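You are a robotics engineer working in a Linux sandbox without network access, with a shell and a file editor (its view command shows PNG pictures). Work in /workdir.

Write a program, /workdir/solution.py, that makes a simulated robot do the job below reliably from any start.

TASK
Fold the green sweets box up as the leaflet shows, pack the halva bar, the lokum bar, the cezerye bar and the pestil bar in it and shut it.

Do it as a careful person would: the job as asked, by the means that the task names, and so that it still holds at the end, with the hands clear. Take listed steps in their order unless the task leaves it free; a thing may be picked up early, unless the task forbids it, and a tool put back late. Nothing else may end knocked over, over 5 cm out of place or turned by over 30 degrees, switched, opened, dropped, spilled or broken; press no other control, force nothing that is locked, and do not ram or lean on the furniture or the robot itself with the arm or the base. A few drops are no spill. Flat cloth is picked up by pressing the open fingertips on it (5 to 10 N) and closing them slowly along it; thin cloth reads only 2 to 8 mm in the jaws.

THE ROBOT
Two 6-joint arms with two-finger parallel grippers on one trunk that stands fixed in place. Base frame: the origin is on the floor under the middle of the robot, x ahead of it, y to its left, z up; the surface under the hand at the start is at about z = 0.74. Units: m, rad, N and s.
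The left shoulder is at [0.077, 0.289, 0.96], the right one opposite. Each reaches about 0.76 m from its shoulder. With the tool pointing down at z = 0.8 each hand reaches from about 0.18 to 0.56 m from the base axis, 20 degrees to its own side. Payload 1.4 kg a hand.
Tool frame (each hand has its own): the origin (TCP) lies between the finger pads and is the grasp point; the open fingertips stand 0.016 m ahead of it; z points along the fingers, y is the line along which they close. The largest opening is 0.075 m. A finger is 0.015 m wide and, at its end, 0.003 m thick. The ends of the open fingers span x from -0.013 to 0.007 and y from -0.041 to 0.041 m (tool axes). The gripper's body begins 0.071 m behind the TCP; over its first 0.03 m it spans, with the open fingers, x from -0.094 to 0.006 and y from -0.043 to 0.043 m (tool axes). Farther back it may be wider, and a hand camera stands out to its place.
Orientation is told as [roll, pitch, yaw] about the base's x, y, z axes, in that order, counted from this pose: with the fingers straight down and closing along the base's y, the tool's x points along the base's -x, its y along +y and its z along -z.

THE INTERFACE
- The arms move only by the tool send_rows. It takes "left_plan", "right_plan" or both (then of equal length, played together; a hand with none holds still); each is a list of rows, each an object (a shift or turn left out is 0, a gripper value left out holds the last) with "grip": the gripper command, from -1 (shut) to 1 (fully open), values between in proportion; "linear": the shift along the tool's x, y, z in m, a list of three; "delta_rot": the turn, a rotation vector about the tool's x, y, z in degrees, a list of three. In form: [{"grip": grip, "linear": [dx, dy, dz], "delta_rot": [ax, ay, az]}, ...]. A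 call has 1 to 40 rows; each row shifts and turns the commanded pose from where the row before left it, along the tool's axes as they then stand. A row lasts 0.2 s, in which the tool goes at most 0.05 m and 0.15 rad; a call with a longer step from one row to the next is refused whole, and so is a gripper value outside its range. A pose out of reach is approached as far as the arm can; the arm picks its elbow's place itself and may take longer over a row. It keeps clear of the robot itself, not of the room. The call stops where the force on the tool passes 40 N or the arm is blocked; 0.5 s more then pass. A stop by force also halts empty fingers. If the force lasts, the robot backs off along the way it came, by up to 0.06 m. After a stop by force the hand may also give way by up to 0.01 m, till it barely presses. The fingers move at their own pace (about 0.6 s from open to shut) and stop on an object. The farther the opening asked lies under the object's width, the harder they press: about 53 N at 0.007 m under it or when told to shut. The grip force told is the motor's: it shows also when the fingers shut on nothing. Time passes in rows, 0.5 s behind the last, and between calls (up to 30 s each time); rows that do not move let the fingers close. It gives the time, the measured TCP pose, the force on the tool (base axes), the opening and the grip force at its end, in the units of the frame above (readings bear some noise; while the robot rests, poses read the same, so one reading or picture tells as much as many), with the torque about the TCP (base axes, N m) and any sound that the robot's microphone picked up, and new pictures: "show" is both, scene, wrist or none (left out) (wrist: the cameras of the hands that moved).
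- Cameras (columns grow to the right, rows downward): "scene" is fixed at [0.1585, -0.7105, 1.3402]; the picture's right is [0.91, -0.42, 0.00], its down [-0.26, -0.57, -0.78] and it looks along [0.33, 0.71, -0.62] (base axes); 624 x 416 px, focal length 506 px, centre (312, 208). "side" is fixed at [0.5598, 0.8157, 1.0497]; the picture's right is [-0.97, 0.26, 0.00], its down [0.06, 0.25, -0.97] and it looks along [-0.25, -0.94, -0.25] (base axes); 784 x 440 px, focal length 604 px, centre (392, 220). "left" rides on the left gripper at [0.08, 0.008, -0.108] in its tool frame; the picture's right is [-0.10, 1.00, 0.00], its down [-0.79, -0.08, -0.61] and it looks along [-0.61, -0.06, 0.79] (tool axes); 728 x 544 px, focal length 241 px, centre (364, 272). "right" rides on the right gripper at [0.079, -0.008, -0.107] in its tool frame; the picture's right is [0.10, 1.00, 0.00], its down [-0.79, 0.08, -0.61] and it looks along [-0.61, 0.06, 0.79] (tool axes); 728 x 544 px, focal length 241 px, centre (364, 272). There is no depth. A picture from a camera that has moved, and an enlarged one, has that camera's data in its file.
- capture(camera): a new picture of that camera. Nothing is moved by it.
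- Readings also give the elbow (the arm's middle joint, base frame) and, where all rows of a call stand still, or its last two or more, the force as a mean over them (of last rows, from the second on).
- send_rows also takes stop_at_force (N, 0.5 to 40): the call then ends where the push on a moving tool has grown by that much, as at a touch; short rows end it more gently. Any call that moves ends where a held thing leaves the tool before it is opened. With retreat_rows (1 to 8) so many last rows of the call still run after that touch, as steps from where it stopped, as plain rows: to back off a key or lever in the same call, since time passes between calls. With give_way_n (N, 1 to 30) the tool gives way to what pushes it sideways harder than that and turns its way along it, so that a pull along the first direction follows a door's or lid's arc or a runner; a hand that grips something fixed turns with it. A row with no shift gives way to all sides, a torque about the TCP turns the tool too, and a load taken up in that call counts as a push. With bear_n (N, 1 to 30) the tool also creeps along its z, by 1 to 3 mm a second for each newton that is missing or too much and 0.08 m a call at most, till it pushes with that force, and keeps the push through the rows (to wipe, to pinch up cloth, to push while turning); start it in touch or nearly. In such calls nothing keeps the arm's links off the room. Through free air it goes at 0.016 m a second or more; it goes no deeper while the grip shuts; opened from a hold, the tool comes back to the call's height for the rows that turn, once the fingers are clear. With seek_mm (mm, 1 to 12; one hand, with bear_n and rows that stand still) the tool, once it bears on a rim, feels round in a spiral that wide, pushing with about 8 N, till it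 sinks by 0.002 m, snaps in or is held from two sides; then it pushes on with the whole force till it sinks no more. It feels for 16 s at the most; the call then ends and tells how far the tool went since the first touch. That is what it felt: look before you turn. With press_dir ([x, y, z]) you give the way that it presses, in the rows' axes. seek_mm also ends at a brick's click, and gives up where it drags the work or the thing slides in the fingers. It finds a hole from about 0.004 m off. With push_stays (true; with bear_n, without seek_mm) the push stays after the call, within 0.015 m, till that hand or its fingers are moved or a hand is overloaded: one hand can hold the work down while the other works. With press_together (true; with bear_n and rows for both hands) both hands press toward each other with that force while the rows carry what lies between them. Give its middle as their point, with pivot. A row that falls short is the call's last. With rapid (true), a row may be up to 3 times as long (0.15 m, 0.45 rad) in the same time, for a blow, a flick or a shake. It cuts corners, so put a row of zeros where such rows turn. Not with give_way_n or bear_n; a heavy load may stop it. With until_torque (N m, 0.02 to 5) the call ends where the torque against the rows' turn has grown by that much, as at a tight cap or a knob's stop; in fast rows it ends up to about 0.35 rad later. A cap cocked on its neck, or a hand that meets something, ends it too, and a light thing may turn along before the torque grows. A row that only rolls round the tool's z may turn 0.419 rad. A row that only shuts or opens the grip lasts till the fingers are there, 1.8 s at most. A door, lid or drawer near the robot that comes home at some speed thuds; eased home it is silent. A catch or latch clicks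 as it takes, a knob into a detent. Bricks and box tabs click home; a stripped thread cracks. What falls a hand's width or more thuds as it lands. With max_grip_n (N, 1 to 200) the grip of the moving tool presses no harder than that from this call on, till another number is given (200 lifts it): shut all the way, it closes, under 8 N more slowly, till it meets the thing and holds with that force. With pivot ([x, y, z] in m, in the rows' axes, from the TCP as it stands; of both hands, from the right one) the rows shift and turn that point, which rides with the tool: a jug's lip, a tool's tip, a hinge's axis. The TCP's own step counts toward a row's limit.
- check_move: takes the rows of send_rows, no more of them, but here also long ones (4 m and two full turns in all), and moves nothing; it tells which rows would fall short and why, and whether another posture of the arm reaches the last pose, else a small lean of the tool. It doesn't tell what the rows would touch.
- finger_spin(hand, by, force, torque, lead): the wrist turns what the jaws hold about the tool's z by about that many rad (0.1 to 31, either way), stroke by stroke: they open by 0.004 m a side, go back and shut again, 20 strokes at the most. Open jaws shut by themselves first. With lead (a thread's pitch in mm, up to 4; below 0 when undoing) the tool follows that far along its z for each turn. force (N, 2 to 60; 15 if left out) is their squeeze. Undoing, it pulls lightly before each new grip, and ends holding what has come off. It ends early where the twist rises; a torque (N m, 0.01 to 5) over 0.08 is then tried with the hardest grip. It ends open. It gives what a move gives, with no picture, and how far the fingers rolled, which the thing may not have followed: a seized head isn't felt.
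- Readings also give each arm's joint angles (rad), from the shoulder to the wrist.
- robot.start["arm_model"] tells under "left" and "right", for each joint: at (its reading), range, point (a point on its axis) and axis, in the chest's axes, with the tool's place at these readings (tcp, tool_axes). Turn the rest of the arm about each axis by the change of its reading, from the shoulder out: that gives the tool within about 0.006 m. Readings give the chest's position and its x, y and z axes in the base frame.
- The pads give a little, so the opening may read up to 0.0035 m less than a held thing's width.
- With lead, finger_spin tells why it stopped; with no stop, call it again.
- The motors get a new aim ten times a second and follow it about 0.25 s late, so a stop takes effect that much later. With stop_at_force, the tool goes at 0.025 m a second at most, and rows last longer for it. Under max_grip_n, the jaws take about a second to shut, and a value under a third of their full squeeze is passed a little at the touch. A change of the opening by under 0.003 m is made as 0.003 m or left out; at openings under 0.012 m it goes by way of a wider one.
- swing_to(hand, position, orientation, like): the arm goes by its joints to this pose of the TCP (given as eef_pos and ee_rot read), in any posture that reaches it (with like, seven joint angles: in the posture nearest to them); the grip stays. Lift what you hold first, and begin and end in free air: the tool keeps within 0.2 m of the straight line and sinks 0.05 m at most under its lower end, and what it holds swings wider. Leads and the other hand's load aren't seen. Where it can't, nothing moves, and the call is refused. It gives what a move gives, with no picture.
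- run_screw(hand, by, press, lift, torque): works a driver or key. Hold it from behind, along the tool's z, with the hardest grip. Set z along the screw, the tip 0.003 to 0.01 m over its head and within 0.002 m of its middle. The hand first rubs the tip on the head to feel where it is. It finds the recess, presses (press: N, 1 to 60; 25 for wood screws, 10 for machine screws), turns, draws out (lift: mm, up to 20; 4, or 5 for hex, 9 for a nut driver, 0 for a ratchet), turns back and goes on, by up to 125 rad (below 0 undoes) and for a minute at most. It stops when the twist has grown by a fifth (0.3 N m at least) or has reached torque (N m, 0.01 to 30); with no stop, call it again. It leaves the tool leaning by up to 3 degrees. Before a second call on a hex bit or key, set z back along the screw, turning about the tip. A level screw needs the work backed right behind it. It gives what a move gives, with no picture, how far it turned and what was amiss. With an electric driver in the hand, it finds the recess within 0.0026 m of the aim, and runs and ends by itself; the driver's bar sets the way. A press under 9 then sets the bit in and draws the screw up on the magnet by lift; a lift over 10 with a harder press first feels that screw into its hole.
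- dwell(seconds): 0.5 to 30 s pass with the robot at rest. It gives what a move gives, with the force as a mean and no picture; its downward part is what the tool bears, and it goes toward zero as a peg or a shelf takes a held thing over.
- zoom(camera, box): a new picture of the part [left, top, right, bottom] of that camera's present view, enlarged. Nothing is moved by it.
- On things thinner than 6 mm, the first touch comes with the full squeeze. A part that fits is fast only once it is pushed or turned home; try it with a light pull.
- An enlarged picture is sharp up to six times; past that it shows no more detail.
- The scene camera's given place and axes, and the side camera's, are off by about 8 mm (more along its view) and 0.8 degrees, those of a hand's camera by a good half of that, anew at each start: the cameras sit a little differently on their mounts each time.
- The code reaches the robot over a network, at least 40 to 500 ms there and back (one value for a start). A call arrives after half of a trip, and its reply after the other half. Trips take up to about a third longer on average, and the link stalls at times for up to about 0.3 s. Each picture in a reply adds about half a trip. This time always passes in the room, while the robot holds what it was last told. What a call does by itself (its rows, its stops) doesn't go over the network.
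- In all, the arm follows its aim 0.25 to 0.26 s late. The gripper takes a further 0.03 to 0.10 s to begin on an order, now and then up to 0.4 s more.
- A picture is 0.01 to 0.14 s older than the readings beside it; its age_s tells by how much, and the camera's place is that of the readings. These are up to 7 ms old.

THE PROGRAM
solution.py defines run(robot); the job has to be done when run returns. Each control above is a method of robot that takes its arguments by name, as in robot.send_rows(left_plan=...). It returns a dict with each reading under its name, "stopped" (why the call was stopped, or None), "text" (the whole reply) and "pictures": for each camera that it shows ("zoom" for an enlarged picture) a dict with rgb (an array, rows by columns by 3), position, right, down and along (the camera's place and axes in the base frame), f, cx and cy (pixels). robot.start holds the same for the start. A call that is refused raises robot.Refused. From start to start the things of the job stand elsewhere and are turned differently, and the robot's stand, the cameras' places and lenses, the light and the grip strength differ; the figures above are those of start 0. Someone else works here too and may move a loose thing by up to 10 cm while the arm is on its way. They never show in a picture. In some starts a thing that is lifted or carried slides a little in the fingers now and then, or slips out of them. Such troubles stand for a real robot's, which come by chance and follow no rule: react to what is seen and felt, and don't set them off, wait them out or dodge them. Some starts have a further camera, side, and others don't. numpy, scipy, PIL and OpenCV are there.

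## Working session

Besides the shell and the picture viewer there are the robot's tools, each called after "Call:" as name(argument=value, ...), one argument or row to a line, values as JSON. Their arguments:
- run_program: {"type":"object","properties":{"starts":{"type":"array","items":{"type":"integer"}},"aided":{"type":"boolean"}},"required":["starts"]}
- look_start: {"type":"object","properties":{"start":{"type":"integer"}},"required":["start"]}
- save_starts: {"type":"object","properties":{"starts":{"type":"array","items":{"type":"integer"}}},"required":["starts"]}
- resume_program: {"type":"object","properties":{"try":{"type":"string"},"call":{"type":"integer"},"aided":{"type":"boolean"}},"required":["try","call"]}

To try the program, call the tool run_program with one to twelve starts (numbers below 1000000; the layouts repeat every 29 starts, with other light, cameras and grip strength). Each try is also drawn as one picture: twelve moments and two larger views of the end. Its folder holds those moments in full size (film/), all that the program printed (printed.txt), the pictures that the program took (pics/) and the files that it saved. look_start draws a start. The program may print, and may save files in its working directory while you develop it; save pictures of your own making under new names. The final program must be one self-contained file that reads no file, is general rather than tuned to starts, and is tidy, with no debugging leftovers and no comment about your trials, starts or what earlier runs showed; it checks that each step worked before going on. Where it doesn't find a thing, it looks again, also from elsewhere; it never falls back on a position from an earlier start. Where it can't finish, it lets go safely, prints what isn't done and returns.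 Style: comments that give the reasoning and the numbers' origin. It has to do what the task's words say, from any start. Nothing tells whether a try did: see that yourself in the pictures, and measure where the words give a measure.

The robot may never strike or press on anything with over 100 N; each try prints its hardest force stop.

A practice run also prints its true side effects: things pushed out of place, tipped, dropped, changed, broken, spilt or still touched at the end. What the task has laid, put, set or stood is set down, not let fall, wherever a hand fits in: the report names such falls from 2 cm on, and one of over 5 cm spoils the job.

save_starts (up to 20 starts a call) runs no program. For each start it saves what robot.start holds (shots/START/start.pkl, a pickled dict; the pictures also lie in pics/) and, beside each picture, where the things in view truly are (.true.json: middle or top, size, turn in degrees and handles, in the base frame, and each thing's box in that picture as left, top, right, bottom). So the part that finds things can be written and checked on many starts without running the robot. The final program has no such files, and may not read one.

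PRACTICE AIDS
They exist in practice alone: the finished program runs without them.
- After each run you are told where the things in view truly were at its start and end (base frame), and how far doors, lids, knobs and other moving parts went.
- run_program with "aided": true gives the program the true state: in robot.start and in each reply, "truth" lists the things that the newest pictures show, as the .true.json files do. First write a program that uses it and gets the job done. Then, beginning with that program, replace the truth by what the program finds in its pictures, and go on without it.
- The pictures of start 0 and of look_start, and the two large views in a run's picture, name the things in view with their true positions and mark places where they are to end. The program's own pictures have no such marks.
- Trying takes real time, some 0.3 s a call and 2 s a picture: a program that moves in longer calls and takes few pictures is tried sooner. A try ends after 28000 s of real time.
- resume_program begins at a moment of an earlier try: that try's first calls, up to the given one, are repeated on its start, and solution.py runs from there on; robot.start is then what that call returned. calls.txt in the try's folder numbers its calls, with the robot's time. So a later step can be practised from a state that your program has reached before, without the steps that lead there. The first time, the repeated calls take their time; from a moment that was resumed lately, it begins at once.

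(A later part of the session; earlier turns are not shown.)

```bash
cd /workdir && cat /tmp/v1.py; cat /tmp/sub.py; cat dev/off.py; cat dev/e64.py; cat dev/mk.sh; cat dev/full.py
```

```text
exec(open('/workdir/dev/off.py').read())
def loadviews(f):
    out=[]
    for d in pickle.load(open(f,'rb')):
        v=View.__new__(View); v.__dict__.update(d,_feat=None,colours=None); out.append(v)
    return out
PAL=dict(wood=(200,160,100),green=(40,140,70),grey=(90,90,90),halva=(255,255,255),lokum=(255,110,190),cezerye=(255,90,0),pestil=(110,30,170))
def classes(v):
    c=colours(v); return sum(c[k][...,None]*np.array(PAL[k]) for k in c).astype(np.uint8)
if __name__=='__main__':
  V=loadviews('/workdir/runs/105_start1022/views_0.pkl')
  rows=[]
  for v in V[:4]:
    r, g, b = np.log(cv2.GaussianBlur(v.rgb.astype(np.float32), (0, 0), 0.7) + 6).transpose(2, 0, 1); hue = np.dstack([r - g, b - g, g])
    m=(np.abs(hue[..., 0] - 0.27) < 0.17) & (np.abs(hue[..., 1] + 0.5) < 0.27)
    uv=v.project(np.array([[.45,.2,.74],[.4,-.5,.74]]))[0].astype(int)
    print(v.camera,m.sum(),np.median(hue[m],0).round(2),[hue[b_,a].round(2) for a,b_ in uv if 0<=a<v.size[0] and 0<=b_<v.size[1]])
    rows.append(np.vstack([cv2.resize(i,(400,300),interpolation=cv2.INTER_AREA) for i in (v.rgb,classes(v))]))
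  cv2.imwrite('/workdir/tmp_v1.png',np.hstack(rows)[:,:,::-1])
def sub(f,a,b,n=1):
    f='/workdir/dev/'+f; s=open(f).read(); assert s.count(a)>=1,(f,a); open(f,'w').write(s.replace(a,b) if n==0 else s.replace(a,b,n))
def between_(f,a,b,new):
    f='/workdir/dev/'+f; s=open(f).read(); i=s.index(a); j=s.index(b,i) if b else len(s); open(f,'w').write(s[:i]+new+s[j:])
import os,sys,pickle
os.makedirs('/tmp/off',exist_ok=True); _cwd=os.getcwd(); os.chdir('/tmp/off')
exec(''.join(open('/workdir/dev/'+f).read() for f in('base.py','model.py','kin.py','core.py','plan.py','eye.py','see.py','fold.py','job.py','dbg.py','x.py')))
os.chdir(_cwd)
class Fake:
    def __init__(s,n): s.start=pickle.load(open(f'/workdir/shots/{n}/start.pkl','rb'))
def why(W,h,s,touching=(),mate=None):
    """binding constraints for one key"""
    hand=W.hands[h]; out={}
    depth=np.r_[TIP[2]-hand_balls(s.opening)[:,2],[1]*(3+ARM_BALLS)]; margin=np.clip(0.003+0.1*depth,0,0.012)
    for told in (0,1):
        p,R=hand.told(s.p[None],s.R[None],s.push[None]) if told else (s.p[None],s.R[None])
        q,room,j=hand.chain.ik(p,R); out['room%d'%told]=float(((room+0.02)/0.05 if told else (room-0.03)/0.2)[0]),int(np.argmin(np.minimum(q-hand.chain.lo,hand.chain.hi-q)))
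        c,r=arm_balls(p,R,j,s.opening)
        g=np.where(depth>0.02+told,c[...,2]-r-TABLE-CARD,1)[0]/margin; out['table%d'%told]=g.min(),g.argmin()
        for name,b in (TRUNK if told else {**TRUNK,**W.things,**panel_blocks(s.box or W.box)}).items():
            counts=depth>0.045 if name in touching else depth<1 if name==h else True
            g=np.where(counts,block_gap(c,r,b)-(0.003 if told else -0.004*(name in TRUNK)),1)[0]/margin; out[name+str(told)]=g.min(),g.argmin()
    return ' '.join(f'{k}:{v[0]:.2f}#{v[1]}' for k,v in sorted(out.items(),key=lambda kv:kv[1][0])[:2])
def diag(W,st,n=3):
    keys=st.keys(W.box,np.arange(len(st.cost)))
    for h in HANDS:
        sc=np.array([ease(W,h,s.p,s.R,s.opening,s.box,NOBODY,st.touching,-9,s.push) for s in keys[::2]+keys[-1:]])
        for i in np.argsort(st.cost-sc.min(0))[:n]:
            j=sc[:,i].argmin(); s=(st.steps(W.box,i)[::2]+st.steps(W.box,i)[-1:])[j]
            print(h,i,round(sc[j,i],2),'cost',round(st.cost[i],2),'key',2*j,'z',s.R[:,2].round(2),'x',s.R[:,0].round(2),why(W,h,s,st.touching))

import json,glob
def shot_truth(n): return sum([json.load(open(f))['things'] for f in glob.glob(f'/workdir/shots/{n}/pics/000_*.true.json')],[])

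def offline(W,verbose=True):
    """perfect tracking, no pictures; reports how near the commanded poses come"""
    g=globals(); W.stat=dict(calls=0,rows=0,looks=0,arm=9,trunk=9)
    def play(commands,opening=None,rest=2,**options):
        n=0
        for h,w in (opening or {}).items(): W.hands[h].opening=W.hands[h].width=np.atleast_1d(w)[-1]
        for h in opening or {}:
            if options.get('max_grip_n')==16 and W.hands[h].width==0: W.hands[h].width=0.06
        for h,c in commands.items():
            H=W.hands[h]; n=max(n,len(H.rows(c))); H.q=H.aim.copy()
            P,Q=H.chain.fk(np.array(c)); a,r=arm_balls(P,Q,H.chain.ik(P,Q)[2],H.opening); m=shape_of(W,other(h))
            gap=ball_gap(a,r,m[1],m[2]); tr=min(block_gap(a,r,b).min() for k,b in TRUNK.items() if k!=h)
            if hasattr(W,'out') and (gap.min()<0.002 or tr<0.0): W.out.append(f'NEAR({h[0]},{mm(gap.min(),0)},{mm(tr,0)})')
            if verbose and (gap.min()<0.006 or tr<0.002): print('   NEAR',h,'row',gap.argmin(),'of',len(gap),mm(gap.min()),'trunk',mm(tr))
            W.stat['arm']=min(W.stat['arm'],gap.min()); W.stat['trunk']=min(W.stat['trunk'],tr)
        W.stat['calls']+=1; W.stat['rows']+=n+rest
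        W.last={h+'_grip_force':0 for h in HANDS}; W.last['t']=0
        return True
    W.play=play; W.true=None
    def look(W,cams,*a,**k): W.stat['looks']+=len(cams)
    g['look']=look; g['truth_now']=g['save']=lambda *a,**k:None; g['note']=print if verbose else lambda *a:None
    Hand.learn=lambda s,b:None
    return W
_fl=find_leaflet
def find_leaflet(views):
    pickle.dump([dict(rgb=v.rgb,pos=v.pos,R=v.R,f=v.f,c=v.c,size=v.size,balls=v.balls,camera=v.camera) for v in views],open(f'views_{NS[0]}.pkl','wb')); NS[0]+=1
    return _fl(views)
def run2(robot):
    W=World(Counted(robot))
    try: survey(W); note('OK')
    except Trouble as e: note('GIVE UP',e)
#!/bin/bash
cd /workdir; cat dev/base.py dev/model.py dev/kin.py dev/core.py dev/plan.py dev/eye.py dev/see.py dev/fold.py dev/job.py dev/dbg.py dev/x.py "$@" > /workdir/solution.py
MOST_TRIES=7
def run2(robot):
    W=World(Counted(robot))
    try:
        survey(W); work(W); note('DONE')
    except Trouble as e: note('GIVE UP',e)
    clear_hands(W); save(W,'end'); peek(W); print(dict(W.tries))
```

```bash
cd /workdir && cat dev/job.py
```

```text
# ---------------------------------------------------------------- doing a stroke
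def observe(W, *tries):
    """Look with all cameras after a stroke. `tries` are the crease angles that it may have left, the likeliest first."""
    W.free.update(*tries)
    W.loosen(0.004, 1.5, [7 if any(n in t for t in tries) else 2 for n in HINGES])
    views = look(W, W.cameras, tries or ({},))
    note('  now', mm(W.box.pos[:2], 0), round(W.box.yaw), ' '.join(f'{k} {v:.0f}' for k, v in W.box.ang.items() if abs(v) > 2))
    return views

def approach(W, stroke, spots=(), may_slide=True, **options):
    """Bring the hands to a stroke, look once more and go up to the card. Gives the hand, the variant and its steps."""
    h, i = get_ready(W, stroke, spots, may_slide)
    look_again(W, h)
    steps = stroke.steps(W.box, i)
    move(W, h, steps[:2], **options)
    settle(W, h, steps[1])
    return h, i, steps

def back_off(W, h):
    """Leave whatever the fingers touch: let it go, then up and back along them."""
    hand = W.hands[h]
    here = hand.key()
    if hand.load is NO_LOAD and hand.width > 0.002:
        here.opening = min(hand.width + 0.012, OPEN)
    else:
        here.opening = hand.opening
    for key in here.off(0), here.off(0.012 * UP), here.off(0.03 * UP - 0.02 * here.R[:, 2]):
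        move(W, h, [key])

def perform(W, stroke, spots=(), may_slide=True, **options):
    """Do a stroke, or as much of it as will go. Gives the last step that was reached."""
    h, _, steps = approach(W, stroke, spots, may_slide, **options)
    hand, part = W.hands[h], []
    for key, after in zip(steps[2:-2], steps[3:]):
        part.append(key)
        if key.least or after is steps[-2] or (key.into is None) != (after.into is None):
            if not (move if key.into is None else partial(drive, snaps=True))(W, h, part, **options) or hand.width < key.least:
                note('BAIL', mm(hand.width))
                p, R = hand.true()
                back_off(W, h)
                return min(part, key=lambda k: np.linalg.norm(k.p - p) + 0.1 * np.linalg.norm(k.R - R))
            part = []
    if not move(W, h, steps[-2:], **options):
        back_off(W, h)
    return steps[-1]

# ---------------------------------------------------------------- folding
def floor_spots(xs, ys):
    return [(x, y, 1.5) for y in ys for x in xs]
# Where the other hand may hold the box down.
MIDDLE = floor_spots((0, 35, -35), (0,)) + floor_spots((0,), (30, -30)) + floor_spots((60, -60), (20, -20))
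REAR = floor_spots((0, 35, -35), (40, 55, 20))
LID = floor_spots((0, 30, -30), (150, 170, 130))
WINGS = floor_spots((0, 30, -30), (185, 165))
RIM = [(x, -65, 46.4) for x in (0, 30, -30, 60, -60)]

# For each panel that starts flat on the table: points of its cut edge to lift it by, and the bearing of that edge.
EDGES = {'inner': ([(x, -159.9) for x in (0, 15, -15)], -90), 'flap': ([(x, 271) for x in (0, 30, -30, 55, -55)], 90)}
# For each panel that is folded by pushing: where to push, how far, where to hold, and the forces that carry and crush it.
BENDS = {'flap': ([(x, 262) for x in (0, 30, -30, 55, -55)], 130, LID, 4, 0)}
for t, s in SIDES:
    EDGES['side' + t] = [(s * 141.5, y) for y in (0, 25, -25, 45, -45)], 90 - 90 * s
    EDGES['wing' + t] = [(s * 129.1, y) for y in (185, 170, 200)], 90 - 90 * s
    BENDS['side' + t] = [(s * 131, 0)], 143, floor_spots((0, -s * 30, s * 25, -s * 60), (0, 12, -12)), 4, 24
    BENDS['wing' + t] = [(s * 120, y) for y in (185, 170, 200)], 160, WINGS, 4, 0
    BENDS['fear' + t] = [(s * 113, -110)], 158, MIDDLE, 0, 0
    BENDS['bear' + t] = [(s * 113, 105)], 158, MIDDLE, 0, 0

def lies_flat(W, name):
    """Whether a panel's edge is too low for a fingertip to get under it. One that won't come higher is tried all the same."""
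    stubborn = W.tries[name + ' edge'] >= 2 * (W.tries['front' if name == 'inner' else name] + 1)
    return name in EDGES and W.box.local(W.box.at(*EDGES[name][0][0], 0, name))[2] < (5.5 if stubborn else 7.2)

def scoop(W, name):
    """Lift the edge of a panel that lies flat, so that a fingertip can get under it."""
    # The front's cut edge is two creases away from the finger that presses, and these share the bend.
    shares, rise = ({'top': 0.55, 'inner': 0.45}, 64) if name == 'inner' else ({name: 1}, 52)
    perform(W, scoop_stroke(W.box, shares, name, *EDGES[name], rise), max_grip_n=16)
    observe(W, *[{n: W.box.ang[n] + share * kept for n, share in shares.items()} for kept in (17, 0, 8, 28)])

def bend_stroke(box, name):
    spots, peak, _, carry, crush = BENDS[name]
    there = [*np.linspace(box.ang[name], peak, int((peak - box.ang[name]) / 8) + 2), peak, peak]
    back = np.linspace(peak, keeps(peak) - 3, 4)[1:]
    return push_stroke(box, name, spots, *([{name: a} for a in part] for part in (there, back)), carry, crush)

def bend(W, name):
    """Fold a panel far past the right angle, so that it is near that when it has sprung back."""
    before, kept = W.box.ang[name], keeps(BENDS[name][1]) + 3 * (BENDS[name][4] > 0)
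    perform(W, bend_stroke(W.box, name), BENDS[name][2])
    def state(a):
        # A side that is crushed flat has its ears bent back by the panels that lie beside it.
        ears = [n for n in EARS if PANELS[n]['parent'] == name and W.box.ang[n] < 20]
        return {name: a, **{n: min(W.box.ang[n], np.interp(a, (79, 87), (0, -33))) for n in ears}}
    observe(W, *map(state, [kept, *np.arange(kept - 6, min(before, kept - 6) - 12, -13)]))

def straighten(W, name):
    """A crease keeps some degrees of the way it was last moved, so a side that was pushed outward is pinched upright once more."""
    perform(W, slide_stroke(W.box, np.zeros((1, 3)), name), max_grip_n=10)
    observe(W, {name: W.box.ang[name] + 4})

def raise_front(W):
    """Push the front wall upright by the inner wall, whose creases give a little meanwhile."""
    start = np.array([W.box.ang[n] for n in ROLL])
    def state(a):
        give = np.interp(a - start[0], (0, 12, 40, 92), (0, 11, 25, 36))
        return dict(zip(ROLL, (a, start[1] + 0.55 * give, start[2] + 0.45 * give)))
    there = [state(a) for a in (*np.linspace(start[0], max(24, start[0]), 7), *np.linspace(max(24, start[0]), 94, 11)[1:], 94)]
    back = [state(80), state(65), state(50), dict(zip(ROLL, (45, start[1] + 5, start[2])))]
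    perform(W, push_stroke(W.box, 'inner', [(x, -134) for x in (0, 20, -20)], there, back, 4.0, touching=ROLL), MIDDLE)
    observe(W, *[dict(zip(ROLL, (front, max(start[1], top), max(start[2], inner)))) for front in (38, 24, 10) for top, inner in ((38, 0), (14, 30))])

def curl(W):
    """Where the front wall has given way instead of the inner one, that is pushed over again, nearer to its edge."""
    start = [W.box.ang[n] for n in ROLL]
    there = [*np.linspace(start, (86, 14, 30), 7), *np.linspace((86, 14, 30), (90, 24, 64), 7)[1:], (90, 24, 64)]
    back = (80, 15, 45), (62, 10, 36), (45, 8, 32)
    perform(W, push_stroke(W.box, 'inner', [(x, -148) for x in (0, 20, -20)], *([dict(zip(ROLL, a)) for a in part] for part in (there, back)), touching=ROLL), REAR)
    observe(W, *[dict(zip(ROLL, a)) for a in ((48, 10, 34), (48, 35, 8), start)])

LOCKED = {'front': 89.3, 'top': 90.5, 'inner': 89, 'side+': 89.5, 'side-': 89.5, 'fear+': 90, 'fear-': 90}
SPRUNG = [dict(zip(ROLL, a)) for a in ((52, 25, 62), (52, 56, 50), (52, 55, 30), (46, 38, 15), (42, 33, 4))]
def roll(W):
    """Roll the inner wall over the front ears and press it down until its tabs click."""
    stroke, before = roll_stroke(W.box), W.clicks
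    h, i, _ = approach(W, stroke, REAR, max_grip_n=25)
    parts, caught = stroke.parts(W.box, i), False
    W.pin({'fear+': 89, 'fear-': 89})
    def do(*names):
        for name in names:
            for key in parts[name]:
                move(W, h, [key])
            note('  ', name, mm(W.hands[h].width))
    if drive(W, h, parts['push']):
        do('pinch')
        caught = W.hands[h].width > 0.005
    if not caught:
        back_off(W, h)
    elif W.hands[h].width > 0.0135:
        # The double wall is only 10 mm thick.
        do('unbend', 'leave')
    else:
        do('lean', 'press')
        # A hard pinch drags the tabs farther, a light one lets them sink sooner.
        for grip in 22, 14, 18:
            if W.clicks == before:
                for key in parts['drag']:
                    key.grip = grip
                do('drag', 'press')
        do('rise', 'leave')
    note('CLICKS', W.clicks - before)
    observe(W, *([LOCKED] + SPRUNG if W.clicks > before else SPRUNG + [LOCKED]))

def seat(W):
    """Press once more on a double wall that is rolled but has not clicked at both ends."""
    perform(W, seat_stroke(W.box))
    observe(W, LOCKED, *SPRUNG)

# ---------------------------------------------------------------- packing
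PLACES = (-60, -20, 20, 60)      # across the box: four bars of 32 mm leave 8 mm for each finger

def free_places(W):
    """The places that are left when each packed bar has been given the one nearest to it."""
    places = list(PLACES)
    for x in W.packed.values():
        places.remove(min(places, key=lambda place: abs(place - x)))
    return places

def sort_bar(W, name, bar):
    """A bar that is seen with both ends between the walls is packed; any other is still to be fetched."""
    ends = W.box.local(bar[0] + np.outer((-1, 1), BAR[0] * bar[1][:, 0]))[:, :2]
    note('  laid', np.round(ends).tolist())
    # The floor reaches from the double wall at -58 mm to the back wall's crease at 67 mm.
    if np.all(np.abs(ends - (0, 6)) < (90, 65)):
        W.packed[name] = ends[:, 0].mean()
    else:
        W.things[name] = bar

def seek(W, name):
    """Find a bar anew, from where the hands are or from above."""
    for place in None, (28, 0.3, 0.3), (0, 0.3, 0.3), (0, 0.27, 0.15):
        if place:
            overview(W, *place)
        find_bars(W, observe(W), [name])
        if name in W.things:
            return sort_bar(W, name, W.things.pop(name))
    raise Trouble(f'the {name} bar was not found')

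def picks(W, name, bar):
    """For each hand the ease of all variants of taking a bar, and the jaws' opening for it."""
    # Wide jaws forgive more; narrow ones fit in where the bar lies close to something.
    for opening in 0.068, 0.044:
        pick = pick_stroke(W.box, name, bar, opening)
        pick.failed = W.tried
        limit = {h: np.zeros(len(pick.cost)) for h in HANDS}
        for worth, h, i in sum((pick.rate(W, h, W.box, most=400) for h in HANDS), []):
            limit[h][i] = worth + pick.cost[i]
        if max(map(max, limit.values())) > 0.3:
            break
    return limit, opening

def rated(W, put, limit):
    """The worth of the best variant that suits both a pick and a put, with its hand and number."""
    put.limit = limit
    return pair(W, put, W.box, ())[:3]

def halfway(W, name, limit, put):
    """A put on a free part of the table from which a bar can be taken on to the box, and the worth of the harder move."""
    bar, best = W.things[name][0], (-9, None)
    others = [b for n, b in W.things.items() if n != name] + [block(W.box.at(0, 100), (0.13, 0.172, 0.05), W.box.R)]
    spots = bar + RNG.normal(0, 0.09, (400, 3)) * [1, 1, 0] + [0.7 * (0.38 - bar[0]), 0, 0]
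    free = np.min([block_gap(spots, 0, b) for b in others], 0) > 0.07
    for spot in [p for p in spots[free] if cv2.pointPolygonTest(W.table, p[:2].tolist(), False) > 0][:25]:
        yaw = RNG.uniform(-90, 90)
        first = put_stroke(W.box, W.box.local(spot), yaw - W.box.yaw - 90)
        worth = rated(W, first, limit)[0]
        if worth > best[0]:
            worth = min(worth, rated(W, put, picks(W, name, block(spot, BAR, Rz(yaw)))[0])[0])
            best = max(best, (worth, first), key=lambda o: o[0])
        if best[0] > 0.5:
            break
    return best

def pack(W, name):
    """Take a bar to a free place in the box, or to a place on the table from which that is easier."""
    if name not in W.things:
        seek(W, name)
    if name in W.packed:
        return
    limit, opening = picks(W, name, W.things[name])
    puts = {x: put_stroke(W.box, (x, 3, 11)) for x in free_places(W)}
    # Far places are filled first, while there is still a choice.
    x = max(puts, key=lambda x: min(rated(W, puts[x], limit)[0], 0.6) + W.box.at(x, 0)[0])
    put = puts[x]
    worth, h, i, _ = choose(W, put)
    if worth < 0.25:
        better, first = halfway(W, name, limit, put)
        if better > worth + 0.15:
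            x, put, (worth, h, i) = None, first, rated(W, first, limit)
    if h is None:
        make_room(W, name)
        raise Trouble(f'the {name} bar is out of reach')
    note('PACK', name, x, h, BAR_SIDE[i], BAR_ASKEW[i], BAR_TILT[i], opening)
    let_go(W, other(h))
    park(W, other(h), sweep(W, h, put.steps(W.box, i)))
    carry(W, h, i, name, opening, put)
    check_bar(W, h, name, x)

def make_room(W, name):
    """Slide the box away from a bar."""
    outline = W.box.frames()
    outline = outline[1][E_PANEL] + apply(outline[0][E_PANEL], E_POINT) - W.box.pos
    def gap(d):
        return min(block_gap(W.box.pos + [*d[:2], 0] + outline @ Rz(d[2]).T, 0, tall(W.things[name])).min(), 0.1) - 0.2 * np.hypot(*d[:2])
    for d in sorted(RNG.normal(0, 1, (60, 3)) * [0.04, 0.06, 20], key=gap, reverse=True):
        if slide_path(W, d) is not None and pair(W, slide_stroke(W.box, slide_path(W, d)), W.box, ())[0] > 0.4:
            return slide(W, d)

def carry(W, h, i, name, opening, put):
    """Pick a bar up and set it down by the stroke `put`; if there is no way to that, it goes back where it was."""
    hand, bar = W.hands[h], W.things[name]
    top = pick_stroke(W.box, name, bar, opening).steps(W.box, i)[0]
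    travel(W, h, (top.p, top.R), opening)
    # The bar is taken as the hand's own camera sees it, and only if it is still there.
    seen, match = find_bar(name, snap(W, [h]), bar[0][:2], (0.05, 0.05), taken_by(W, name))
    turn = (np.degrees(lg(seen[1] @ bar[1].T)[2]) + 90) % 180 - 90
    note('  near', mm(seen[0] - bar[0], 0), round(turn), round(float(match), 2))
    if match < 0.42 or np.linalg.norm(seen[0] - bar[0]) > 0.03 or abs(turn) > 20:
        del W.things[name]
        if match > 0.6:
            sort_bar(W, name, seen)
        raise Trouble(f'the {name} bar has moved')
    pick = pick_stroke(W.box, name, block(seen[0], BAR, Rz(turn) @ bar[1]), opening).steps(W.box, i)
    for key in pick[1:3]:
        move(W, h, [key])
        settle(W, h, key)
    # Sweets keep a dent from about 7 N on.
    W.play({}, {h: 0.0}, rest=8, max_grip_n=6)
    note('  grip', mm(hand.width), W.last[h + '_grip_force'])
    del W.things[name]
    W.tried.append((h, top.R))
    def keep_hold(went=True):
        # A bar reads 32 mm across, or 19 mm if it has come to stand on its edge.
        if not (went and 0.014 < hand.width < 0.037):
            hand.load = NO_LOAD
            back_off(W, h)
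            raise Trouble(f'the {name} bar is not in the jaws')
    keep_hold()
    # Slowly at first: a bar sets itself straight in the jaws as it leaves the table, and under a light grip they are slow to follow.
    keep_hold(move(W, h, pick[4:5], step=0.0015) and move(W, h, pick[5:]))
    hand.load = np.c_[GRASP + np.outer(np.array([-0.03, 0, 0.03]) - BAR_ALONG[i], BAR_AXES[i][0]), [0.021] * 3]
    try:
        top = put.steps(W.box, i)[0]
        travel(W, h, (top.p, top.R), hand.width)
        look_again(W, h)
    except Trouble:
        keep_hold(not W.slipped)
        travel(W, h, (pick[-1].p, pick[-1].R), hand.width)
        set_down(W, h, pick[4], pick[3], pick[2:0:-1])
        raise
    note('  grip', mm(hand.width), W.last[h + '_grip_force'])
    steps = put.steps(W.box, i)
    keep_hold(move(W, h, steps[1:3]))
    settle(W, h, steps[2])
    keep_hold()
    set_down(W, h, steps[3], steps[4], steps[5:])

def set_down(W, h, above, down, away):
    """The jaws open only when the bar bears on the floor with 2 N."""
    move(W, h, [above])
    settle(W, h, above)
    move(W, h, [down.plus(-2 * UP)])
    W.hands[h].load = NO_LOAD
    W.play({}, {h: away[0].opening})
    move(W, h, away[1:])

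def check_bar(W, h, name, x):
    """See where a bar has come to lie. At its place `x` in the box it is partly hidden, so a poorer match will do."""
    bar, match = find_bar(name, observe(W), W.hands[h].tip()[:2], (0.06, 0.06), taken_by(W, name))
    note('  match', round(float(match), 2))
    if match > (0.3 if x is not None and np.linalg.norm(W.box.local(bar[0])[:2] - (x, 3)) < 20 else 0.42):
        sort_bar(W, name, bar)

# ---------------------------------------------------------------- shutting
def lift_lid(W):
    perform(W, lift_stroke(W.box, 78), RIM, max_grip_n=8)
    observe(W, *[{'back': back, 'lid': lid} for back, lid in ((19, 8), (29, 5), (10, 7), (0, 0))])

def raise_stroke(box):
    total = box.ang['back'] + box.ang['lid']
    there = [lid_over(box, t) for t in np.linspace(total, 135, int((135 - total) / 8) + 2)]
    back = [{'back': b, 'lid': l} for b, l in ((80, 38), (66, 30), (54, 22), (45, 16))]
    return push_stroke(box, 'lid', [(x, 220) for x in (0, 25, -25)], there, back, touching=('flap',))

def raise_lid(W):
    """Pushed over from behind, the lid stays steep enough for a finger to reach its middle."""
    perform(W, raise_stroke(W.box), RIM)
    observe(W, *[{'back': back, 'lid': lid} for back, lid in ((47, 20), (47, 8), (35, 12), (24, 8), (14, 7))])

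LAST_DEGREES = (146, 151, *TUCKING[3:], 170, 173, 176, 180)
def shut_stroke(box):
    total = box.ang['back'] + box.ang['lid']
    totals = [*np.linspace(total, 140, int(abs(140 - total) / 8) + 2), *LAST_DEGREES]
    stroke = push_stroke(box, 'lid', [(x, 168) for x in (0, 25, -25)], [lid_over(box, t) for t in totals], [])
    stroke.held, stroke.helper = stroke.held - len(LAST_DEGREES), tuck_stroke(box)
    return stroke

def tuck(W, h, lid, flap):
    """Hand h brings the lid down through the steps `lid` while the other one goes through `flap`."""
    hand, g = W.hands[h], other(h)
    def lid_against(total, force, most=7):
        # The finger on the lid takes the other's push, and presses enough for friction to carry that.
        key = lid[total].plus(-force * (W.box.R[:, 1] + 0.7 * UP))
        key.into = lid[total].into
        drive(W, h, [key], most, keep=True)
    drive(W, h, [lid[151], lid[155]])
    for key in flap[:2]:
        move(W, g, [key])
        settle(W, g, key)
    for total, key in zip(TUCKING, flap[2:]):
        move(W, g, [key])
        # A flap that has landed on the wall buckles from about 9 N.
        lid_against(total, key.push[:3] @ W.box.R[:, 1], 5)
    W.loosen(0.008, 3)
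    observe(W, *[{'back': 90, 'lid': l, 'flap': f} for l, f in ((76, 118), (74, 95), (74, 70), (62, 118), (45, 70))]); peek(W)
    if W.box.ang['flap'] < 90:
        # Going on would press the flap flat, and then it would be too stiff to be tucked in at all.
        move(W, g, flap[-4:])
        raise Trouble('the flap has missed the box')
    if np.linalg.norm(hand.extra) > 2.7:
        # The wings catch on the sides, and take about 8 N to get in; until then the flap has to be held.
        note('  caught', np.round(hand.extra, 1))
        lid_against(173, key.push[:3] @ W.box.R[:, 1], 11)
    note('  tucked lag', mm(W.box.R.T @ (lid[167].p + lid[167].R @ TIP - hand.tip()), 0), np.round(hand.push[:3], 1))
    for total, key in zip((170, 173, 176, 180), flap[-4:]):
        lid_against(total, 0)
        move(W, g, [key])

SHUT = {'back': 88, 'lid': 91, 'flap': 88}
def shut(W):
    """One hand pushes the lid over and down. The other holds the box at first, and then tucks the flap in."""
    stroke, was = shut_stroke(W.box), dict(W.box.ang)
    h, i, steps = approach(W, stroke, RIM)
    hand, g, n = W.hands[h], other(h), len(steps) - 2 - len(LAST_DEGREES)
    try:
        if not drive(W, h, steps[2:n + 1]):
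            raise Trouble('the lid got away')
        W.box = W.box.with_(steps[n].box.ang)
        let_go(W, g)
        for _, _, k in stroke.helper.rate(W, g, W.box, mate=sweep(W, h, steps[n:-5]))[:40:8]:
            first = stroke.helper.steps(W.box, k)[0]
            way = find_way(W, g, (first.p, first.R), 0.0)
            if way is not None:
                break
        else:
            raise Trouble('no way to the flap')
        note('TUCK', k)
        follow_way(W, g, way, 0.0)
        W.loosen(0.008, 3)
        observe(W, {'back': 90, 'lid': 54, 'flap': was['flap']}, {'back': 84, 'lid': 54})
        # The finger lies on the lid, so whatever gap the two seem to have is an error that stays.
        p, R = hand.true()
        gap = ((p + SHUT_EDGES @ R.T - W.box.at(0, 170, -1.5, 'lid')) @ normal(W.box, 'lid')).min()
        note('MISS', mm(gap))
        lid = dict(zip(LAST_DEGREES, stroke.steps(W.box, i)[n:]))
        for key in lid.values():
            key.p = key.p - np.clip(gap, -0.006, 0.006) * key.into
        tuck(W, h, lid, tuck_stroke(W.box).steps(W.box, k))
        W.loosen(0.008, 3)
        observe(W, SHUT, {'back': 90, 'lid': 85, 'flap': 45}); peek(W)
        if W.box.ang['flap'] < 65:
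            raise Trouble('the flap is outside')
        down = hand.key()
        down.opening = 0.0
        move(W, h, [down.off(0).plus(-f * UP) for f in (3, 6, 6, 6, 3, 1)])
        move(W, h, [down.off(z * UP) for z in (0.004, 0.008, 0.015, 0.03, 0.07)])
    except Trouble as trouble:
        note('TROUBLE', trouble)
        let_go(W, g)
        # The finger gives way to the lid as it springs back.
        move(W, h, [key.off(0) for key in steps[n:n - 7:-1]])
        back_off(W, h)
    W.loosen(0.01, 4)
    observe(W, SHUT, *[{'back': b, 'lid': l, 'flap': f} for b, l, f in ((55, 54, was['flap']), (75, 58, 50), (52, 36, was['flap']), (88, 70, was['flap']), (47, 20, was['flap']))])

def press_lid(W):
    """A lid that has risen again is pressed down until its flap meets the floor."""
    there = [{'lid': a} for a in np.linspace(W.box.ang['lid'], 182 - W.box.ang['back'], 5)]
    perform(W, push_stroke(W.box, 'lid', [(x, 200) for x in (0, 30, -30)], there, there[-1:], crush=5, touching=NAMES))
    observe(W, SHUT, {})

# ---------------------------------------------------------------- the job
def next_step(W):
    """The first thing that is still to be done, in the leaflet's order: its name and how to do it. None at the end."""
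    box, angle = W.box, W.box.ang
    def short(name, wanted):
        """A crease that won't keep its angle after two tries is left at a little less."""
        return angle[name] < wanted - 2 * max(W.tries[name] - 1, 0)
    def fold(name):
        return (name + ' edge', partial(scoop, W, name)) if lies_flat(W, name) else (name, partial(bend, W, name))
    def ease_of(name):
        lifted = box.with_({name: max(angle[name], 14)})
        return pair(W, bend_stroke(lifted, name), lifted, MIDDLE)[0] + 0.3 * (not lies_flat(W, name))
    if min(angle['front'], (angle['top'] + angle['inner']) / 2) < 80:
        # Once its ears are in, a side can't be pushed past upright any more.
        sides = ['side' + t for t, _ in SIDES if short('side' + t, 81 if max(angle['fear' + t], angle['bear' + t]) < 40 else 60)]
        if sides:
            return fold(max(sides, key=ease_of) if len(sides) > 1 else sides[0])
        # An ear that stands out by more than 6 degrees jams the wall that has to rise past it.
        for name in EARS:
            if name in W.free and short(name, 84) or W.tries[name] == 0:
                return fold(name)
        for name in 'side+', 'side-':
            if angle[name] < 80 and W.tries[name + ' upright'] <= W.tries['roll'] // 2 + W.tries['curl']:
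                return name + ' upright', partial(straighten, W, name)
        if lies_flat(W, 'inner'):
            return fold('inner')
        if short('front', 28):
            return 'front', partial(raise_front, W)
        # The inner wall rolls over, rather than the front wall in, only if its creases have been broken in.
        return ('curl', partial(curl, W)) if angle['top'] + angle['inner'] < 32 and W.tries['curl'] < 2 else ('roll', partial(roll, W))
    if (W.clicks < 2 or angle['top'] < 81) and W.tries['seat'] < 2:
        return 'seat', partial(seat, W)
    W.pin(LOCKED)
    over = angle['back'] + angle['lid']
    if over < 12:
        for name, wanted in ('bear+', 85), ('bear-', 85), ('flap', 55), ('wing+', 85), ('wing-', 85):
            if short(name, wanted):
                return fold(name)
        for name in BARS:
            if name not in W.packed:
                return name, partial(pack, W, name)
        return 'lift', partial(lift_lid, W)
    if over < 50:
        return 'raise', partial(raise_lid, W)
    if over < 160 or angle['flap'] < 70:
        return 'shut', partial(shut, W)
    return ('press', partial(press_lid, W)) if over < (177 if W.tries['press'] < 2 else 173) else None

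def clear_hands(W):
    """Take both hands off the box and back; one that is hemmed in waits for the other."""
    waiting = list(HANDS)
    for h in HANDS:
        let_go(W, h)
    for turn in range(4):
        for h in waiting[:]:
            try:
                if turn > 1:
                    back_off(W, h)
                park(W, h, slope=6 if turn < 3 else 2)
                waiting.remove(h)
            except Trouble:
                pass

MOST_TRIES = 9
def work(W):
    """Do step after step until the pictures show the job done."""
    step, tried = next_step(W), defaultdict(list)
    while step:
        name, action = step
        if W.tries[name] == MOST_TRIES:
            raise Trouble(f'the step "{name}" has failed again and again')
        W.tried = tried[name]
        W.tries[name] += 1
        begun(W, name)
        try:
            action()
        except Trouble as trouble:
            note('TROUBLE', trouble)
            clear_hands(W)
            W.loosen(0.006, 2, 5)
            observe(W)
        step = next_step(W)

def left_to_do(W):
    folded = min(W.box.ang[n] for n in ROLL) > 75
    return ['fold the box'] * (not folded) + [f'pack the {name} bar' for name in BARS if name not in W.packed] + ['shut the lid']

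def run(robot):
    W = World(robot)
    try:
        survey(W)
        work(W)
        print('The box is folded, packed and shut.')
    except (Trouble, robot.Refused) as trouble:
        print(f'Stopped: {trouble}. Not done: {", ".join(left_to_do(W))}.')
    finally:
        clear_hands(W)
```

```bash
cd /workdir && cat dev/core.py
```

```text
# ---------------------------------------------------------------- hands
HANDS = ('left', 'right')
TABLE = 0.74
TIP = np.array([0.0, 0.0, 0.016])         # the fingertips, in tool axes
PEAK = np.array([0.006, 0.0, 0.0155])     # their corner nearest to the hand's camera
OPEN = 0.075

def carried(pose, before, after):
    """Poses that have moved with the box."""
    Q = after.R @ before.R.T
    return after.pos + (pose[0] - before.pos) @ Q.T, Q @ pose[1]

class Key:
    """One step of a hand, for one variant or an array of them: the true pose, the jaws' opening, the state of the
    box then, and the force and torque that the hand exerts. `loads` lists (force, tool point at which it acts)."""
    def __init__(self, p, R, opening=0.0, box=None, loads=(), ask=None):
        self.p, self.R, self.opening, self.box = p, R, opening, box
        self.ask = opening if ask is None else ask
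        self.cost = 0.0
        self.into = None          # the way into a panel that resists with an unknown force
        self.rise = 0.0           # how steeply the finger has to rise with that panel's edge
        self.grip = None          # the force that the jaws are to be limited to from here on
        self.least = 0.0          # the opening under which the jaws have missed what they should hold
        self.push = np.zeros(p.shape[:-1] + (6,))
        for force, point in loads:
            self.push[..., :3] += force
            self.push[..., 3:] += np.cross(apply(R, point), force)
    def one(self):
        key = Key(self.p[0], self.R[0], self.opening, self.box, ask=self.ask)
        key.push, key.into, key.rise, key.least, key.grip = self.push[0], self.into, self.rise, self.least, self.grip
        return key
    def plus(self, force):
        key = Key(self.p, self.R, self.opening, self.box, [(force, TIP)], self.ask)
        key.push += self.push
        return key
    def carried(self, before, after):
        """The same step when the box is at another place."""
        key = Key(*carried((self.p, self.R), before, after), self.opening, after.with_(self.box.ang), ask=self.ask)
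        key.push = (self.push.reshape(-1, 3) @ before.R @ after.R.T).reshape(self.push.shape)
        return key
    def following(self, box):
        """The same step when the box has slid a little."""
        key = copy.copy(self)
        key.p, key.box = self.p + box.pos - self.box.pos, Box(box.pos, self.box.R, self.box.ang)
        return key
    def off(self, shift, opening=None, box=None):
        """The same pose, shifted and without load."""
        return Key(self.p + shift, self.R, self.opening if opening is None else opening, box or self.box)

class Hand:
    """One arm. Its true pose differs from the read one by `err`: six joint offsets, six gear plays, a shift and a turn
    that change with posture, the fingertips' offset and the camera's turn on its mount."""
    load = NO_LOAD                    # balls round what it carries, in tool axes
    def __init__(self, start, name):
        self.name, self.chain = name, Chain(start, name)
        self.q = self.chain.q0.copy()
        self.slack = np.zeros(6)      # side of the gear play that each joint rests on, -1 to 1
        self.read(start)
        self.cmd = self.q.copy()      # joint angles of the commanded pose
        self.sense = np.zeros(6)      # side of the friction band that the command is on
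        # How far each joint's command leads it, going down and going up (rad): friction and sag, refined by `learn`.
        self.band = np.array([[-6, -25, -26, -14, -10, -11], [6, 25, 10, 17, 10, 11]]) / 1000
        self.aim = self.q.copy()      # joint angles wanted at the end of the last move
        self.push = np.zeros(6)       # force and torque about the TCP that it is to exert
        self.extra = np.zeros(3)      # the part of that force which makes up for a panel's resistance
        self.opening = OPEN
        self.holds = None             # the panel that it presses on the table
        self.err = np.zeros(24)
    def read(self, r):
        self.stands_at(np.array(r[self.name + '_eef_pos'], float), rot_of(r[self.name + '_ee_rot']), np.array(r[self.name + '_joint angles'], float)[JOINTS])
        self.force = np.array(r[self.name + '_ft_force'], float)
        self.width = float(r[self.name + '_grip_width'])
    def stands_at(self, p_read, R_read, q):
        """The pose is told more finely than the joint angles, so these are fitted to it."""
        self.p_read, self.R_read = p_read, R_read
        p, R, J = self.chain.jac(q)
        q = q + np.linalg.solve(J.T @ J + 1e-5 * np.eye(6), J.T @ np.r_[p_read - p, lg(R_read @ R.T)])
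        self.travel = np.abs(q - self.q)
        self.slack = np.clip(self.slack + (q - self.q) / 0.012, -1, 1)
        self.q = q
    def true(self, q=None, err=None, slack=None):
        """The hand's true pose at these joint readings."""
        q = self.q if q is None else q
        e = self.err if err is None else err
        slack = self.slack if slack is None else slack
        p, R = self.chain.fk(q + e[:6] + e[6:12] * slack)
        return p + e[12:15] + R @ e[18:21], rv(e[15:18]) @ R
    def camera(self, err=None):
        e = self.err if err is None else err
        p, R = self.true(err=e)
        Q = rv(e[21:24])
        return p + R @ (PEAK + Q @ (self.eye[0] - PEAK)), R @ Q @ self.eye[1]
    def key(self, q=None):
        s = Key(*self.true(q), self.width, ask=self.opening)
        s.push = self.push
        return s
    def tip(self, point=TIP):
        p, R = self.true()
        return p + R @ point
    def solve(self, p, R, slack):
        """Joint readings at which the hand truly has this pose."""
        e = self.err
        shift = e[:6] + e[6:12] * slack
        q, room, _ = self.chain.ik(p - e[12:15] - R @ e[18:21], rv(-e[15:18]) @ R)
        return q - shift, room
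    def command(self, q, sense, push):
        lo, hi = self.band
        q = self.chain.loaded(q, push) if np.any(push) else q
        return np.clip(q + (lo + hi) / 2 + sense * (hi - lo) / 2, self.chain.lo + 0.01, self.chain.hi - 0.01)
    def told(self, p, R, push):
        """Roughly the pose that is commanded when the hand truly has this one."""
        return self.chain.fk(self.command(self.solve(p, R, 0)[0], 0, push))
    def learn(self, before):
        """A move against next to no force shows how far each joint trails its command."""
        miss = self.aim - self.q
        for j in np.flatnonzero((np.abs(self.sense) == 1) & (((self.q - before) * self.sense > 0.004) | (miss * self.sense > 0))):
            self.band[int(self.sense[j] > 0), j] += 0.5 * np.clip(miss[j], -0.012, 0.012)
        middle, half = np.clip(self.band.mean(0), -0.04, 0.04), np.clip((self.band[1] - self.band[0]) / 2, 0.002, 0.05)
        self.band = np.array([middle - half, middle + half])
    def follow(self, poses, pushes):
        """Commands that lead the hand through true poses, each a friction band ahead of the joints."""
        out, slack = [], self.slack.copy()
        if not np.any(self.push):
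            self.aim = self.q
        for i, (p, R) in enumerate(poses):
            q, room = self.solve(p, R, slack)
            if room < 0 and room < self.chain.ik(*self.chain.fk(self.aim))[1] - 0.005:
                # The arm would stray far from a pose that is out of reach, so it waits for the next.
                note('out of reach', self.name, np.round(p, 3), round(room, 3))
                q = self.aim
            slack = np.clip(slack + (q - self.aim) / 0.012, -1, 1)
            self.sense = np.clip(self.sense + (q - self.aim) / 0.002, -1, 1)
            self.aim = q
            self.push = np.array(pushes[i], float)
            out.append(self.command(q, self.sense, self.push))
        return out
    def rows(self, commands):
        """Rows for send_rows, each within its limits of 0.05 m and 0.15 rad."""
        out = []
        for q in commands:
            (p0, Ra), (p1, Rb) = self.chain.fk(self.cmd), self.chain.fk(q)
            w = lg(Ra.T @ Rb)
            n = int(max(np.linalg.norm(p1 - p0) / 0.049, np.linalg.norm(w) / 0.148)) + 1
            for i in range(n):
                out.append({'linear': ((Ra @ rv(w * i / n)).T @ (p1 - p0) / n).tolist(), 'delta_rot': np.degrees(w / n).tolist()})
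            self.cmd = q
        return out

def between(a, b, point=TIP, step=0.02, turn=6.0, least=1):
    """Poses from a (left out) to b that move the given tool point along a straight line."""
    (pa, Ra), (pb, Rb) = a, b
    ta, tb, w = pa + Ra @ point, pb + Rb @ point, lg(Rb @ Ra.T)
    n = max(least, int(max(np.linalg.norm(tb - ta) / step, np.degrees(np.linalg.norm(w)) / turn)) + 1)
    out = []
    for u in np.arange(1, n + 1) / n:
        R = rv(u * w) @ Ra
        out.append((ta + u * (tb - ta) - R @ point, R))
    return out

LOCAL_SD = [0.0015] * 3 + [0.006] * 3            # the part of an arm's error that changes with posture (m, rad)
FINE = (0.012, 0.006, 0.003, 0.002, 0.0015)      # how far from its expected place an edge is sought, round by round
WIDE = (0.03, 0.02) + FINE
class World:
    """The robot and one Kalman filter over the box, both arms' errors and the fixed cameras' errors."""
    NB = 4 + len(HINGES)
    def __init__(self, robot):
        self.robot, self.last = robot, robot.start
        self.hands = {h: Hand(robot.start, h) for h in HANDS}
        self.fixed = {c: View(p) for c, p in robot.start['pictures'].items() if c not in HANDS}
        self.cam_err = {c: np.zeros(6) for c in self.fixed}
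        # The errors' spreads (m, rad) are those of the robot's description: some mm, 2 to 6 degrees for the arms, 0.8 for a camera.
        sd = [0.05, 0.05, 0.002, 0.3] + [0.002] * len(HINGES)
        self.slot = {}
        for h, hand in self.hands.items():
            v = View(robot.start['pictures'][h])
            hand.eye = hand.mount = (v.pos - hand.p_read) @ hand.R_read, hand.R_read.T @ v.R
            self.slot[h] = slice(len(sd), len(sd) + 24)
            sd += [0.015, 0.015, 0.02, 0.035, 0.035, 0.035] + [0.004, 0.003, 0.003, 0.008, 0.008, 0.012] + LOCAL_SD + [0.004] * 3 + [0.007] * 3
        for c in self.fixed:
            self.slot[c] = slice(len(sd), len(sd) + 6)
            sd += [0.01] * 3 + [0.012] * 3
        self.P = np.diag(np.square(sd))
        self.cameras = [*HANDS, *self.fixed]
        self.box, self.table = None, None
        self.things = {}              # blocks round the leaflet and the bars that lie outside the box
        self.packed = {}              # the place across the box (mm) of each bar in it
        self.free = set()             # the creases that have been worked and aren't locked, so that they may move
        self.clicks, self.slipped = 0, False
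        self.tries = Counter()        # how often each step has been tried
        self.tried = []               # the hand and its axes in each try so far at the present step
    def took(self, r):
        """Take in a reply's readings. What is known of an arm's local error fades as it moves."""
        self.last = r
        for h, hand in self.hands.items():
            before = hand.tip()
            hand.read(r)
            if hand.holds:
                # The fingertip grips the card better than the table does, so it moves only along with the box.
                self.box = Box(self.box.pos + (hand.tip() - before) * [1, 1, 0], self.box.R, self.box.ang)
            keep = np.exp(-np.linalg.norm(hand.travel) / 0.6)
            k = np.arange(12, 18) + self.slot[h].start
            hand.err[12:18] *= keep
            self.P[k] *= keep
            self.P[:, k] *= keep
            self.P[k, k] += (1 - keep ** 2) * np.square(LOCAL_SD)
        return r
    def play(self, commands, opening=None, rest=2, **options):
        """Send joint commands and jaw openings, 40 rows a call. False if the robot stopped or fell short."""
        plans = {h: self.hands[h].rows(c) for h, c in commands.items()}
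        for h, w in (opening or {}).items():
            w = np.atleast_1d(w)
            self.hands[h].opening = w[-1]
            plans[h] = plans.get(h) or [{} for _ in w]
            for i, width in enumerate(w):
                plans[h][i * len(plans[h]) // len(w)]['grip'] = float(np.clip(2 * width / OPEN - 1, -1, 1))
        n = max(map(len, plans.values())) + rest
        for i in range(0, n, 40):
            part = {h + '_plan': [dict(row) for row in (p + [{'linear': [0, 0, 0]}] * n)[i:min(n, i + 40)]] for h, p in plans.items()}
            r = self.took(self.robot.send_rows(**part, **options))
            if any(w in r['text'] for w in ('click','thud','crack')): note('SOUND',self.robot.n,[l for l in r['text'].split('\n') if any(w in l for w in ('click','thud','crack'))])
            self.clicks += r['text'].count('click')
            self.slipped = 'left the tool' in (r['stopped'] or '')
            # A row that falls short does no harm if the arm catches up by the last one.
            short = ' '.join(re.findall(r'out of reach[^:]*: row ([\d ]+)', r['text'])).split()
            if short: note('SHORT', [l[-120:] for l in r['text'].split('\n') if 'reach' in l])
            if r['stopped'] or str(min(n - i, 40)) in short:
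                note('STOP', r['stopped'] and r['stopped'][:70], [r[h + '_ft_force'] for h in HANDS])
                # A stop makes the measured poses the commanded ones, so a hand that holds the box down has to press anew.
                for h, hand in self.hands.items():
                    if r['stopped'] or h in plans:
                        push, hand.cmd, hand.aim, hand.push = hand.push, hand.q.copy(), hand.q.copy(), np.zeros(6)
                        if hand.holds and h not in plans and self.slipped:
                            self.took(self.robot.send_rows(**{h + '_plan': hand.rows(hand.follow([hand.true()] * 2, [push / 2, push]))}))
                return False
        return True
    def shift_state(self, dx):
        b = self.box
        self.box = Box(b.pos + dx[:3], axis_turn((0, 0, 1), dx[3]) @ b.R, {n: b.ang[n] + np.degrees(d) for n, d in zip(HINGES, dx[4:])})
        for h, hand in self.hands.items():
            hand.err += dx[self.slot[h]]
        for c in self.fixed:
            self.cam_err[c] += dx[self.slot[c]]
    def loosen(self, shift, turn, creases=0.0):
        """The box may have shifted (m) and turned, and its free creases may have moved (degrees), by about this much."""
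        creases = np.radians(creases) * np.array([n in self.free for n in HINGES])
        self.P[:self.NB, :self.NB] += np.diag(np.square(np.r_[shift, shift, 0, np.radians(turn), creases]))
    def pin(self, angles):
        """Creases that are locked at known angles."""
        k = [4 + HINGES.index(n) for n in angles]
        self.box, self.free = self.box.with_(angles), self.free - set(angles)
        self.P[k], self.P[:, k], self.P[k, k] = 0, 0, 0.01 ** 2
    def place_view(self, camera, pic):
        """The view at its corrected place, and how that place depends on the filter's state."""
        v = View(pic)
        H = np.zeros((6, len(self.P)))
        if camera in self.hands:
            hand = self.hands[camera]
            R = v.R @ hand.mount[1].T
            hand.stands_at(v.pos - R @ hand.mount[0], R, hand.q)
            v.pos, v.R = hand.camera()
            for j in range(24):
                p, R = hand.camera(hand.err + 1e-5 * np.eye(24)[j])
                H[:, self.slot[camera].start + j] = np.r_[p - v.pos, lg(R @ v.R.T)] / 1e-5
            v.noise = [0.0003] * 3 + [0.002] * 3
        else:
            e = self.cam_err[camera]
            v.pos, v.R = self.fixed[camera].pos + e[:3], rv(e[3:]) @ self.fixed[camera].R
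            H[:, self.slot[camera]] = np.eye(6)
            v.noise = [0.0003] * 3 + [0.0002] * 3
        v.H, v.camera = H, camera
        balls = [shape_of(self, h) for h in HANDS]
        v.balls = np.concatenate([b[0][0] for b in balls]), np.concatenate([b[2] for b in balls])
        v.range, v.green = np.linalg.norm(v.pos - self.box.pos), np.clip(v.feat[..., 0] / 0.1, -1, 1) * unhidden(v)
        return v
    def trial(self, views, guesses, reaches=FINE, moved=0.0):
        """The state fitted to pictures from the best of some guesses at the box, which may have `moved` that far unseen."""
        P = self.P + np.diag(np.square(np.r_[moved, moved, 0, 5 * moved, np.zeros(len(self.P) - 4)]))
        H = np.vstack([np.eye(self.NB, len(P))] + [v.H for v in views])
        S = H @ P @ H.T + np.diag(np.square([1e-5] * self.NB + sum((v.noise for v in views), [])))
        K, trials = P @ H.T @ np.linalg.inv(S), []
        for box in guesses:
            placed_views = [copy.copy(v) for v in views]
            z, S_after, good, seen, fitted = fit(box, placed_views, S, reaches)
            trials.append(SimpleNamespace(box=box, z=z, step=K @ z, P=P - K @ (S - S_after) @ K.T, good=good, seen=seen, fitted=fitted, views=placed_views, moved=moved,
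                                          score=good.sum() - 0.3 * seen.sum() + 0.15 * green_covered(fitted, placed_views), share=good.sum() / max(seen.sum(), 60)))
        return max(trials, key=lambda t: t.score + 4 * (t is trials[0]))
    def accept(self, trial, views):
        self.box, self.P = trial.box, (trial.P + trial.P.T) / 2
        self.shift_state(trial.step)
        for v, d in zip(views, trial.z[self.NB:].reshape(-1, 6)):
            v.pos, v.R = v.pos + d[:3], rv(d[3:]) @ v.R

def fit(box, views, prior, reaches):
    """The step of the box's pose, its creases and each camera's pose that makes the outlines match."""
    nb = World.NB
    x = np.zeros(len(prior))
    stiffness = np.linalg.inv(prior)
    first = [(v.pos.copy(), v.R.copy()) for v in views]
    def place(x):
        for i, (v, (p, R)) in enumerate(zip(views, first)):
            d = x[nb + 6 * i:nb + 6 * i + 6]
            v.pos, v.R = p + d[:3], rv(d[3:]) @ R
        return Box(box.pos + x[:3], axis_turn((0, 0, 1), x[3]) @ box.R, {n: box.ang[n] + np.degrees(d) for n, d in zip(HINGES, x[4:])})
    for reach in reaches:
        b = place(x)
        Rs, ts = b.frames()
        rs, Js, ws, noises, panels, seen = [], [], [], [], [], []
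        for i, v in enumerate(views):
            e = visible_edges(v, (Rs, ts))
            off, w = find_edges(v, e, reach)
            m = w > 0
            k, scale = E_PANEL[e['k'][m]], e['scale'][m]
            P = ts[k] + np.einsum('nij,nj->ni', Rs[k], e['flat'][m])
            q, n = (P - v.pos) @ v.R, e['normal'][m]
            g = np.c_[n, -np.sum(n * q[:, :2], 1) / q[:, 2]] @ v.R.T    # metres across the edge per metre of the point
            J = np.zeros((len(P), len(x)))
            J[:, :3], J[:, 3] = g, np.cross(P - b.pos, g)[:, 2]
            for j, name in enumerate(HINGES):
                R, t = Rs[j + 1], ts[j + 1]
                J[:, 4 + j] = RIDES[j + 1, k] * (np.cross(P - t - R @ PANELS[name]['pivot'], g) @ (R @ PANELS[name]['axis']))
            J[:, nb + 6 * i:nb + 6 * i + 6] = -np.c_[g, np.cross(P - v.pos, g)]
            rs.append(-off[m] / scale), Js.append(J), ws.append(w[m]), noises.append(np.hypot(0.0005, 0.7 / scale))
            panels.append(k), seen.append(E_PANEL[e['k']])
        r, J, weight, noise, panel, seen = map(np.concatenate, (rs, Js, ws, noises, panels, seen))
        dx = np.zeros(len(x))
        for width in (reach, reach / 2, reach / 4, reach / 4):
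            c = np.maximum(width, noise)
            w = 0.5 * weight / (1 + ((r + J @ dx) / c) ** 2) ** 2 / c ** 2
            A = J.T @ (J * w[:, None]) + stiffness
            dx = -np.linalg.solve(A, J.T @ (w * r) + stiffness @ x)
        x += dx
    good = np.abs(r + J @ dx) < 1.5 * noise
    return x, np.linalg.inv(A), np.bincount(panel[good], minlength=len(NAMES)), np.bincount(seen, minlength=len(NAMES)), place(x)

def green_covered(box, views):
    """The area of green that the box covers in the pictures, less that of other colours, in squares of 4 mm."""
    total = 0
    for v in views:
        step = max(0.004 * v.f / v.range, 3)
        uv = np.stack(np.meshgrid(*[np.arange(0, n, step) for n in v.size]), -1).reshape(-1, 2).astype(int)
        uv = uv[first_hit(box.frames(), v.pos, v.rays(uv))[1] >= 0]
        total += v.green[uv[:, 1], uv[:, 0]].sum() * (step * v.range / v.f / 0.004) ** 2
    return total

def _rides():
    M = np.eye(len(NAMES))
    for i, n in enumerate(NAMES[1:], 1):
        M[:, i] += M[:, NAMES.index(PANELS[n]['parent'])]
    return M
RIDES = _rides()   # RIDES[a, b] is 1 where panel b moves with crease a
```

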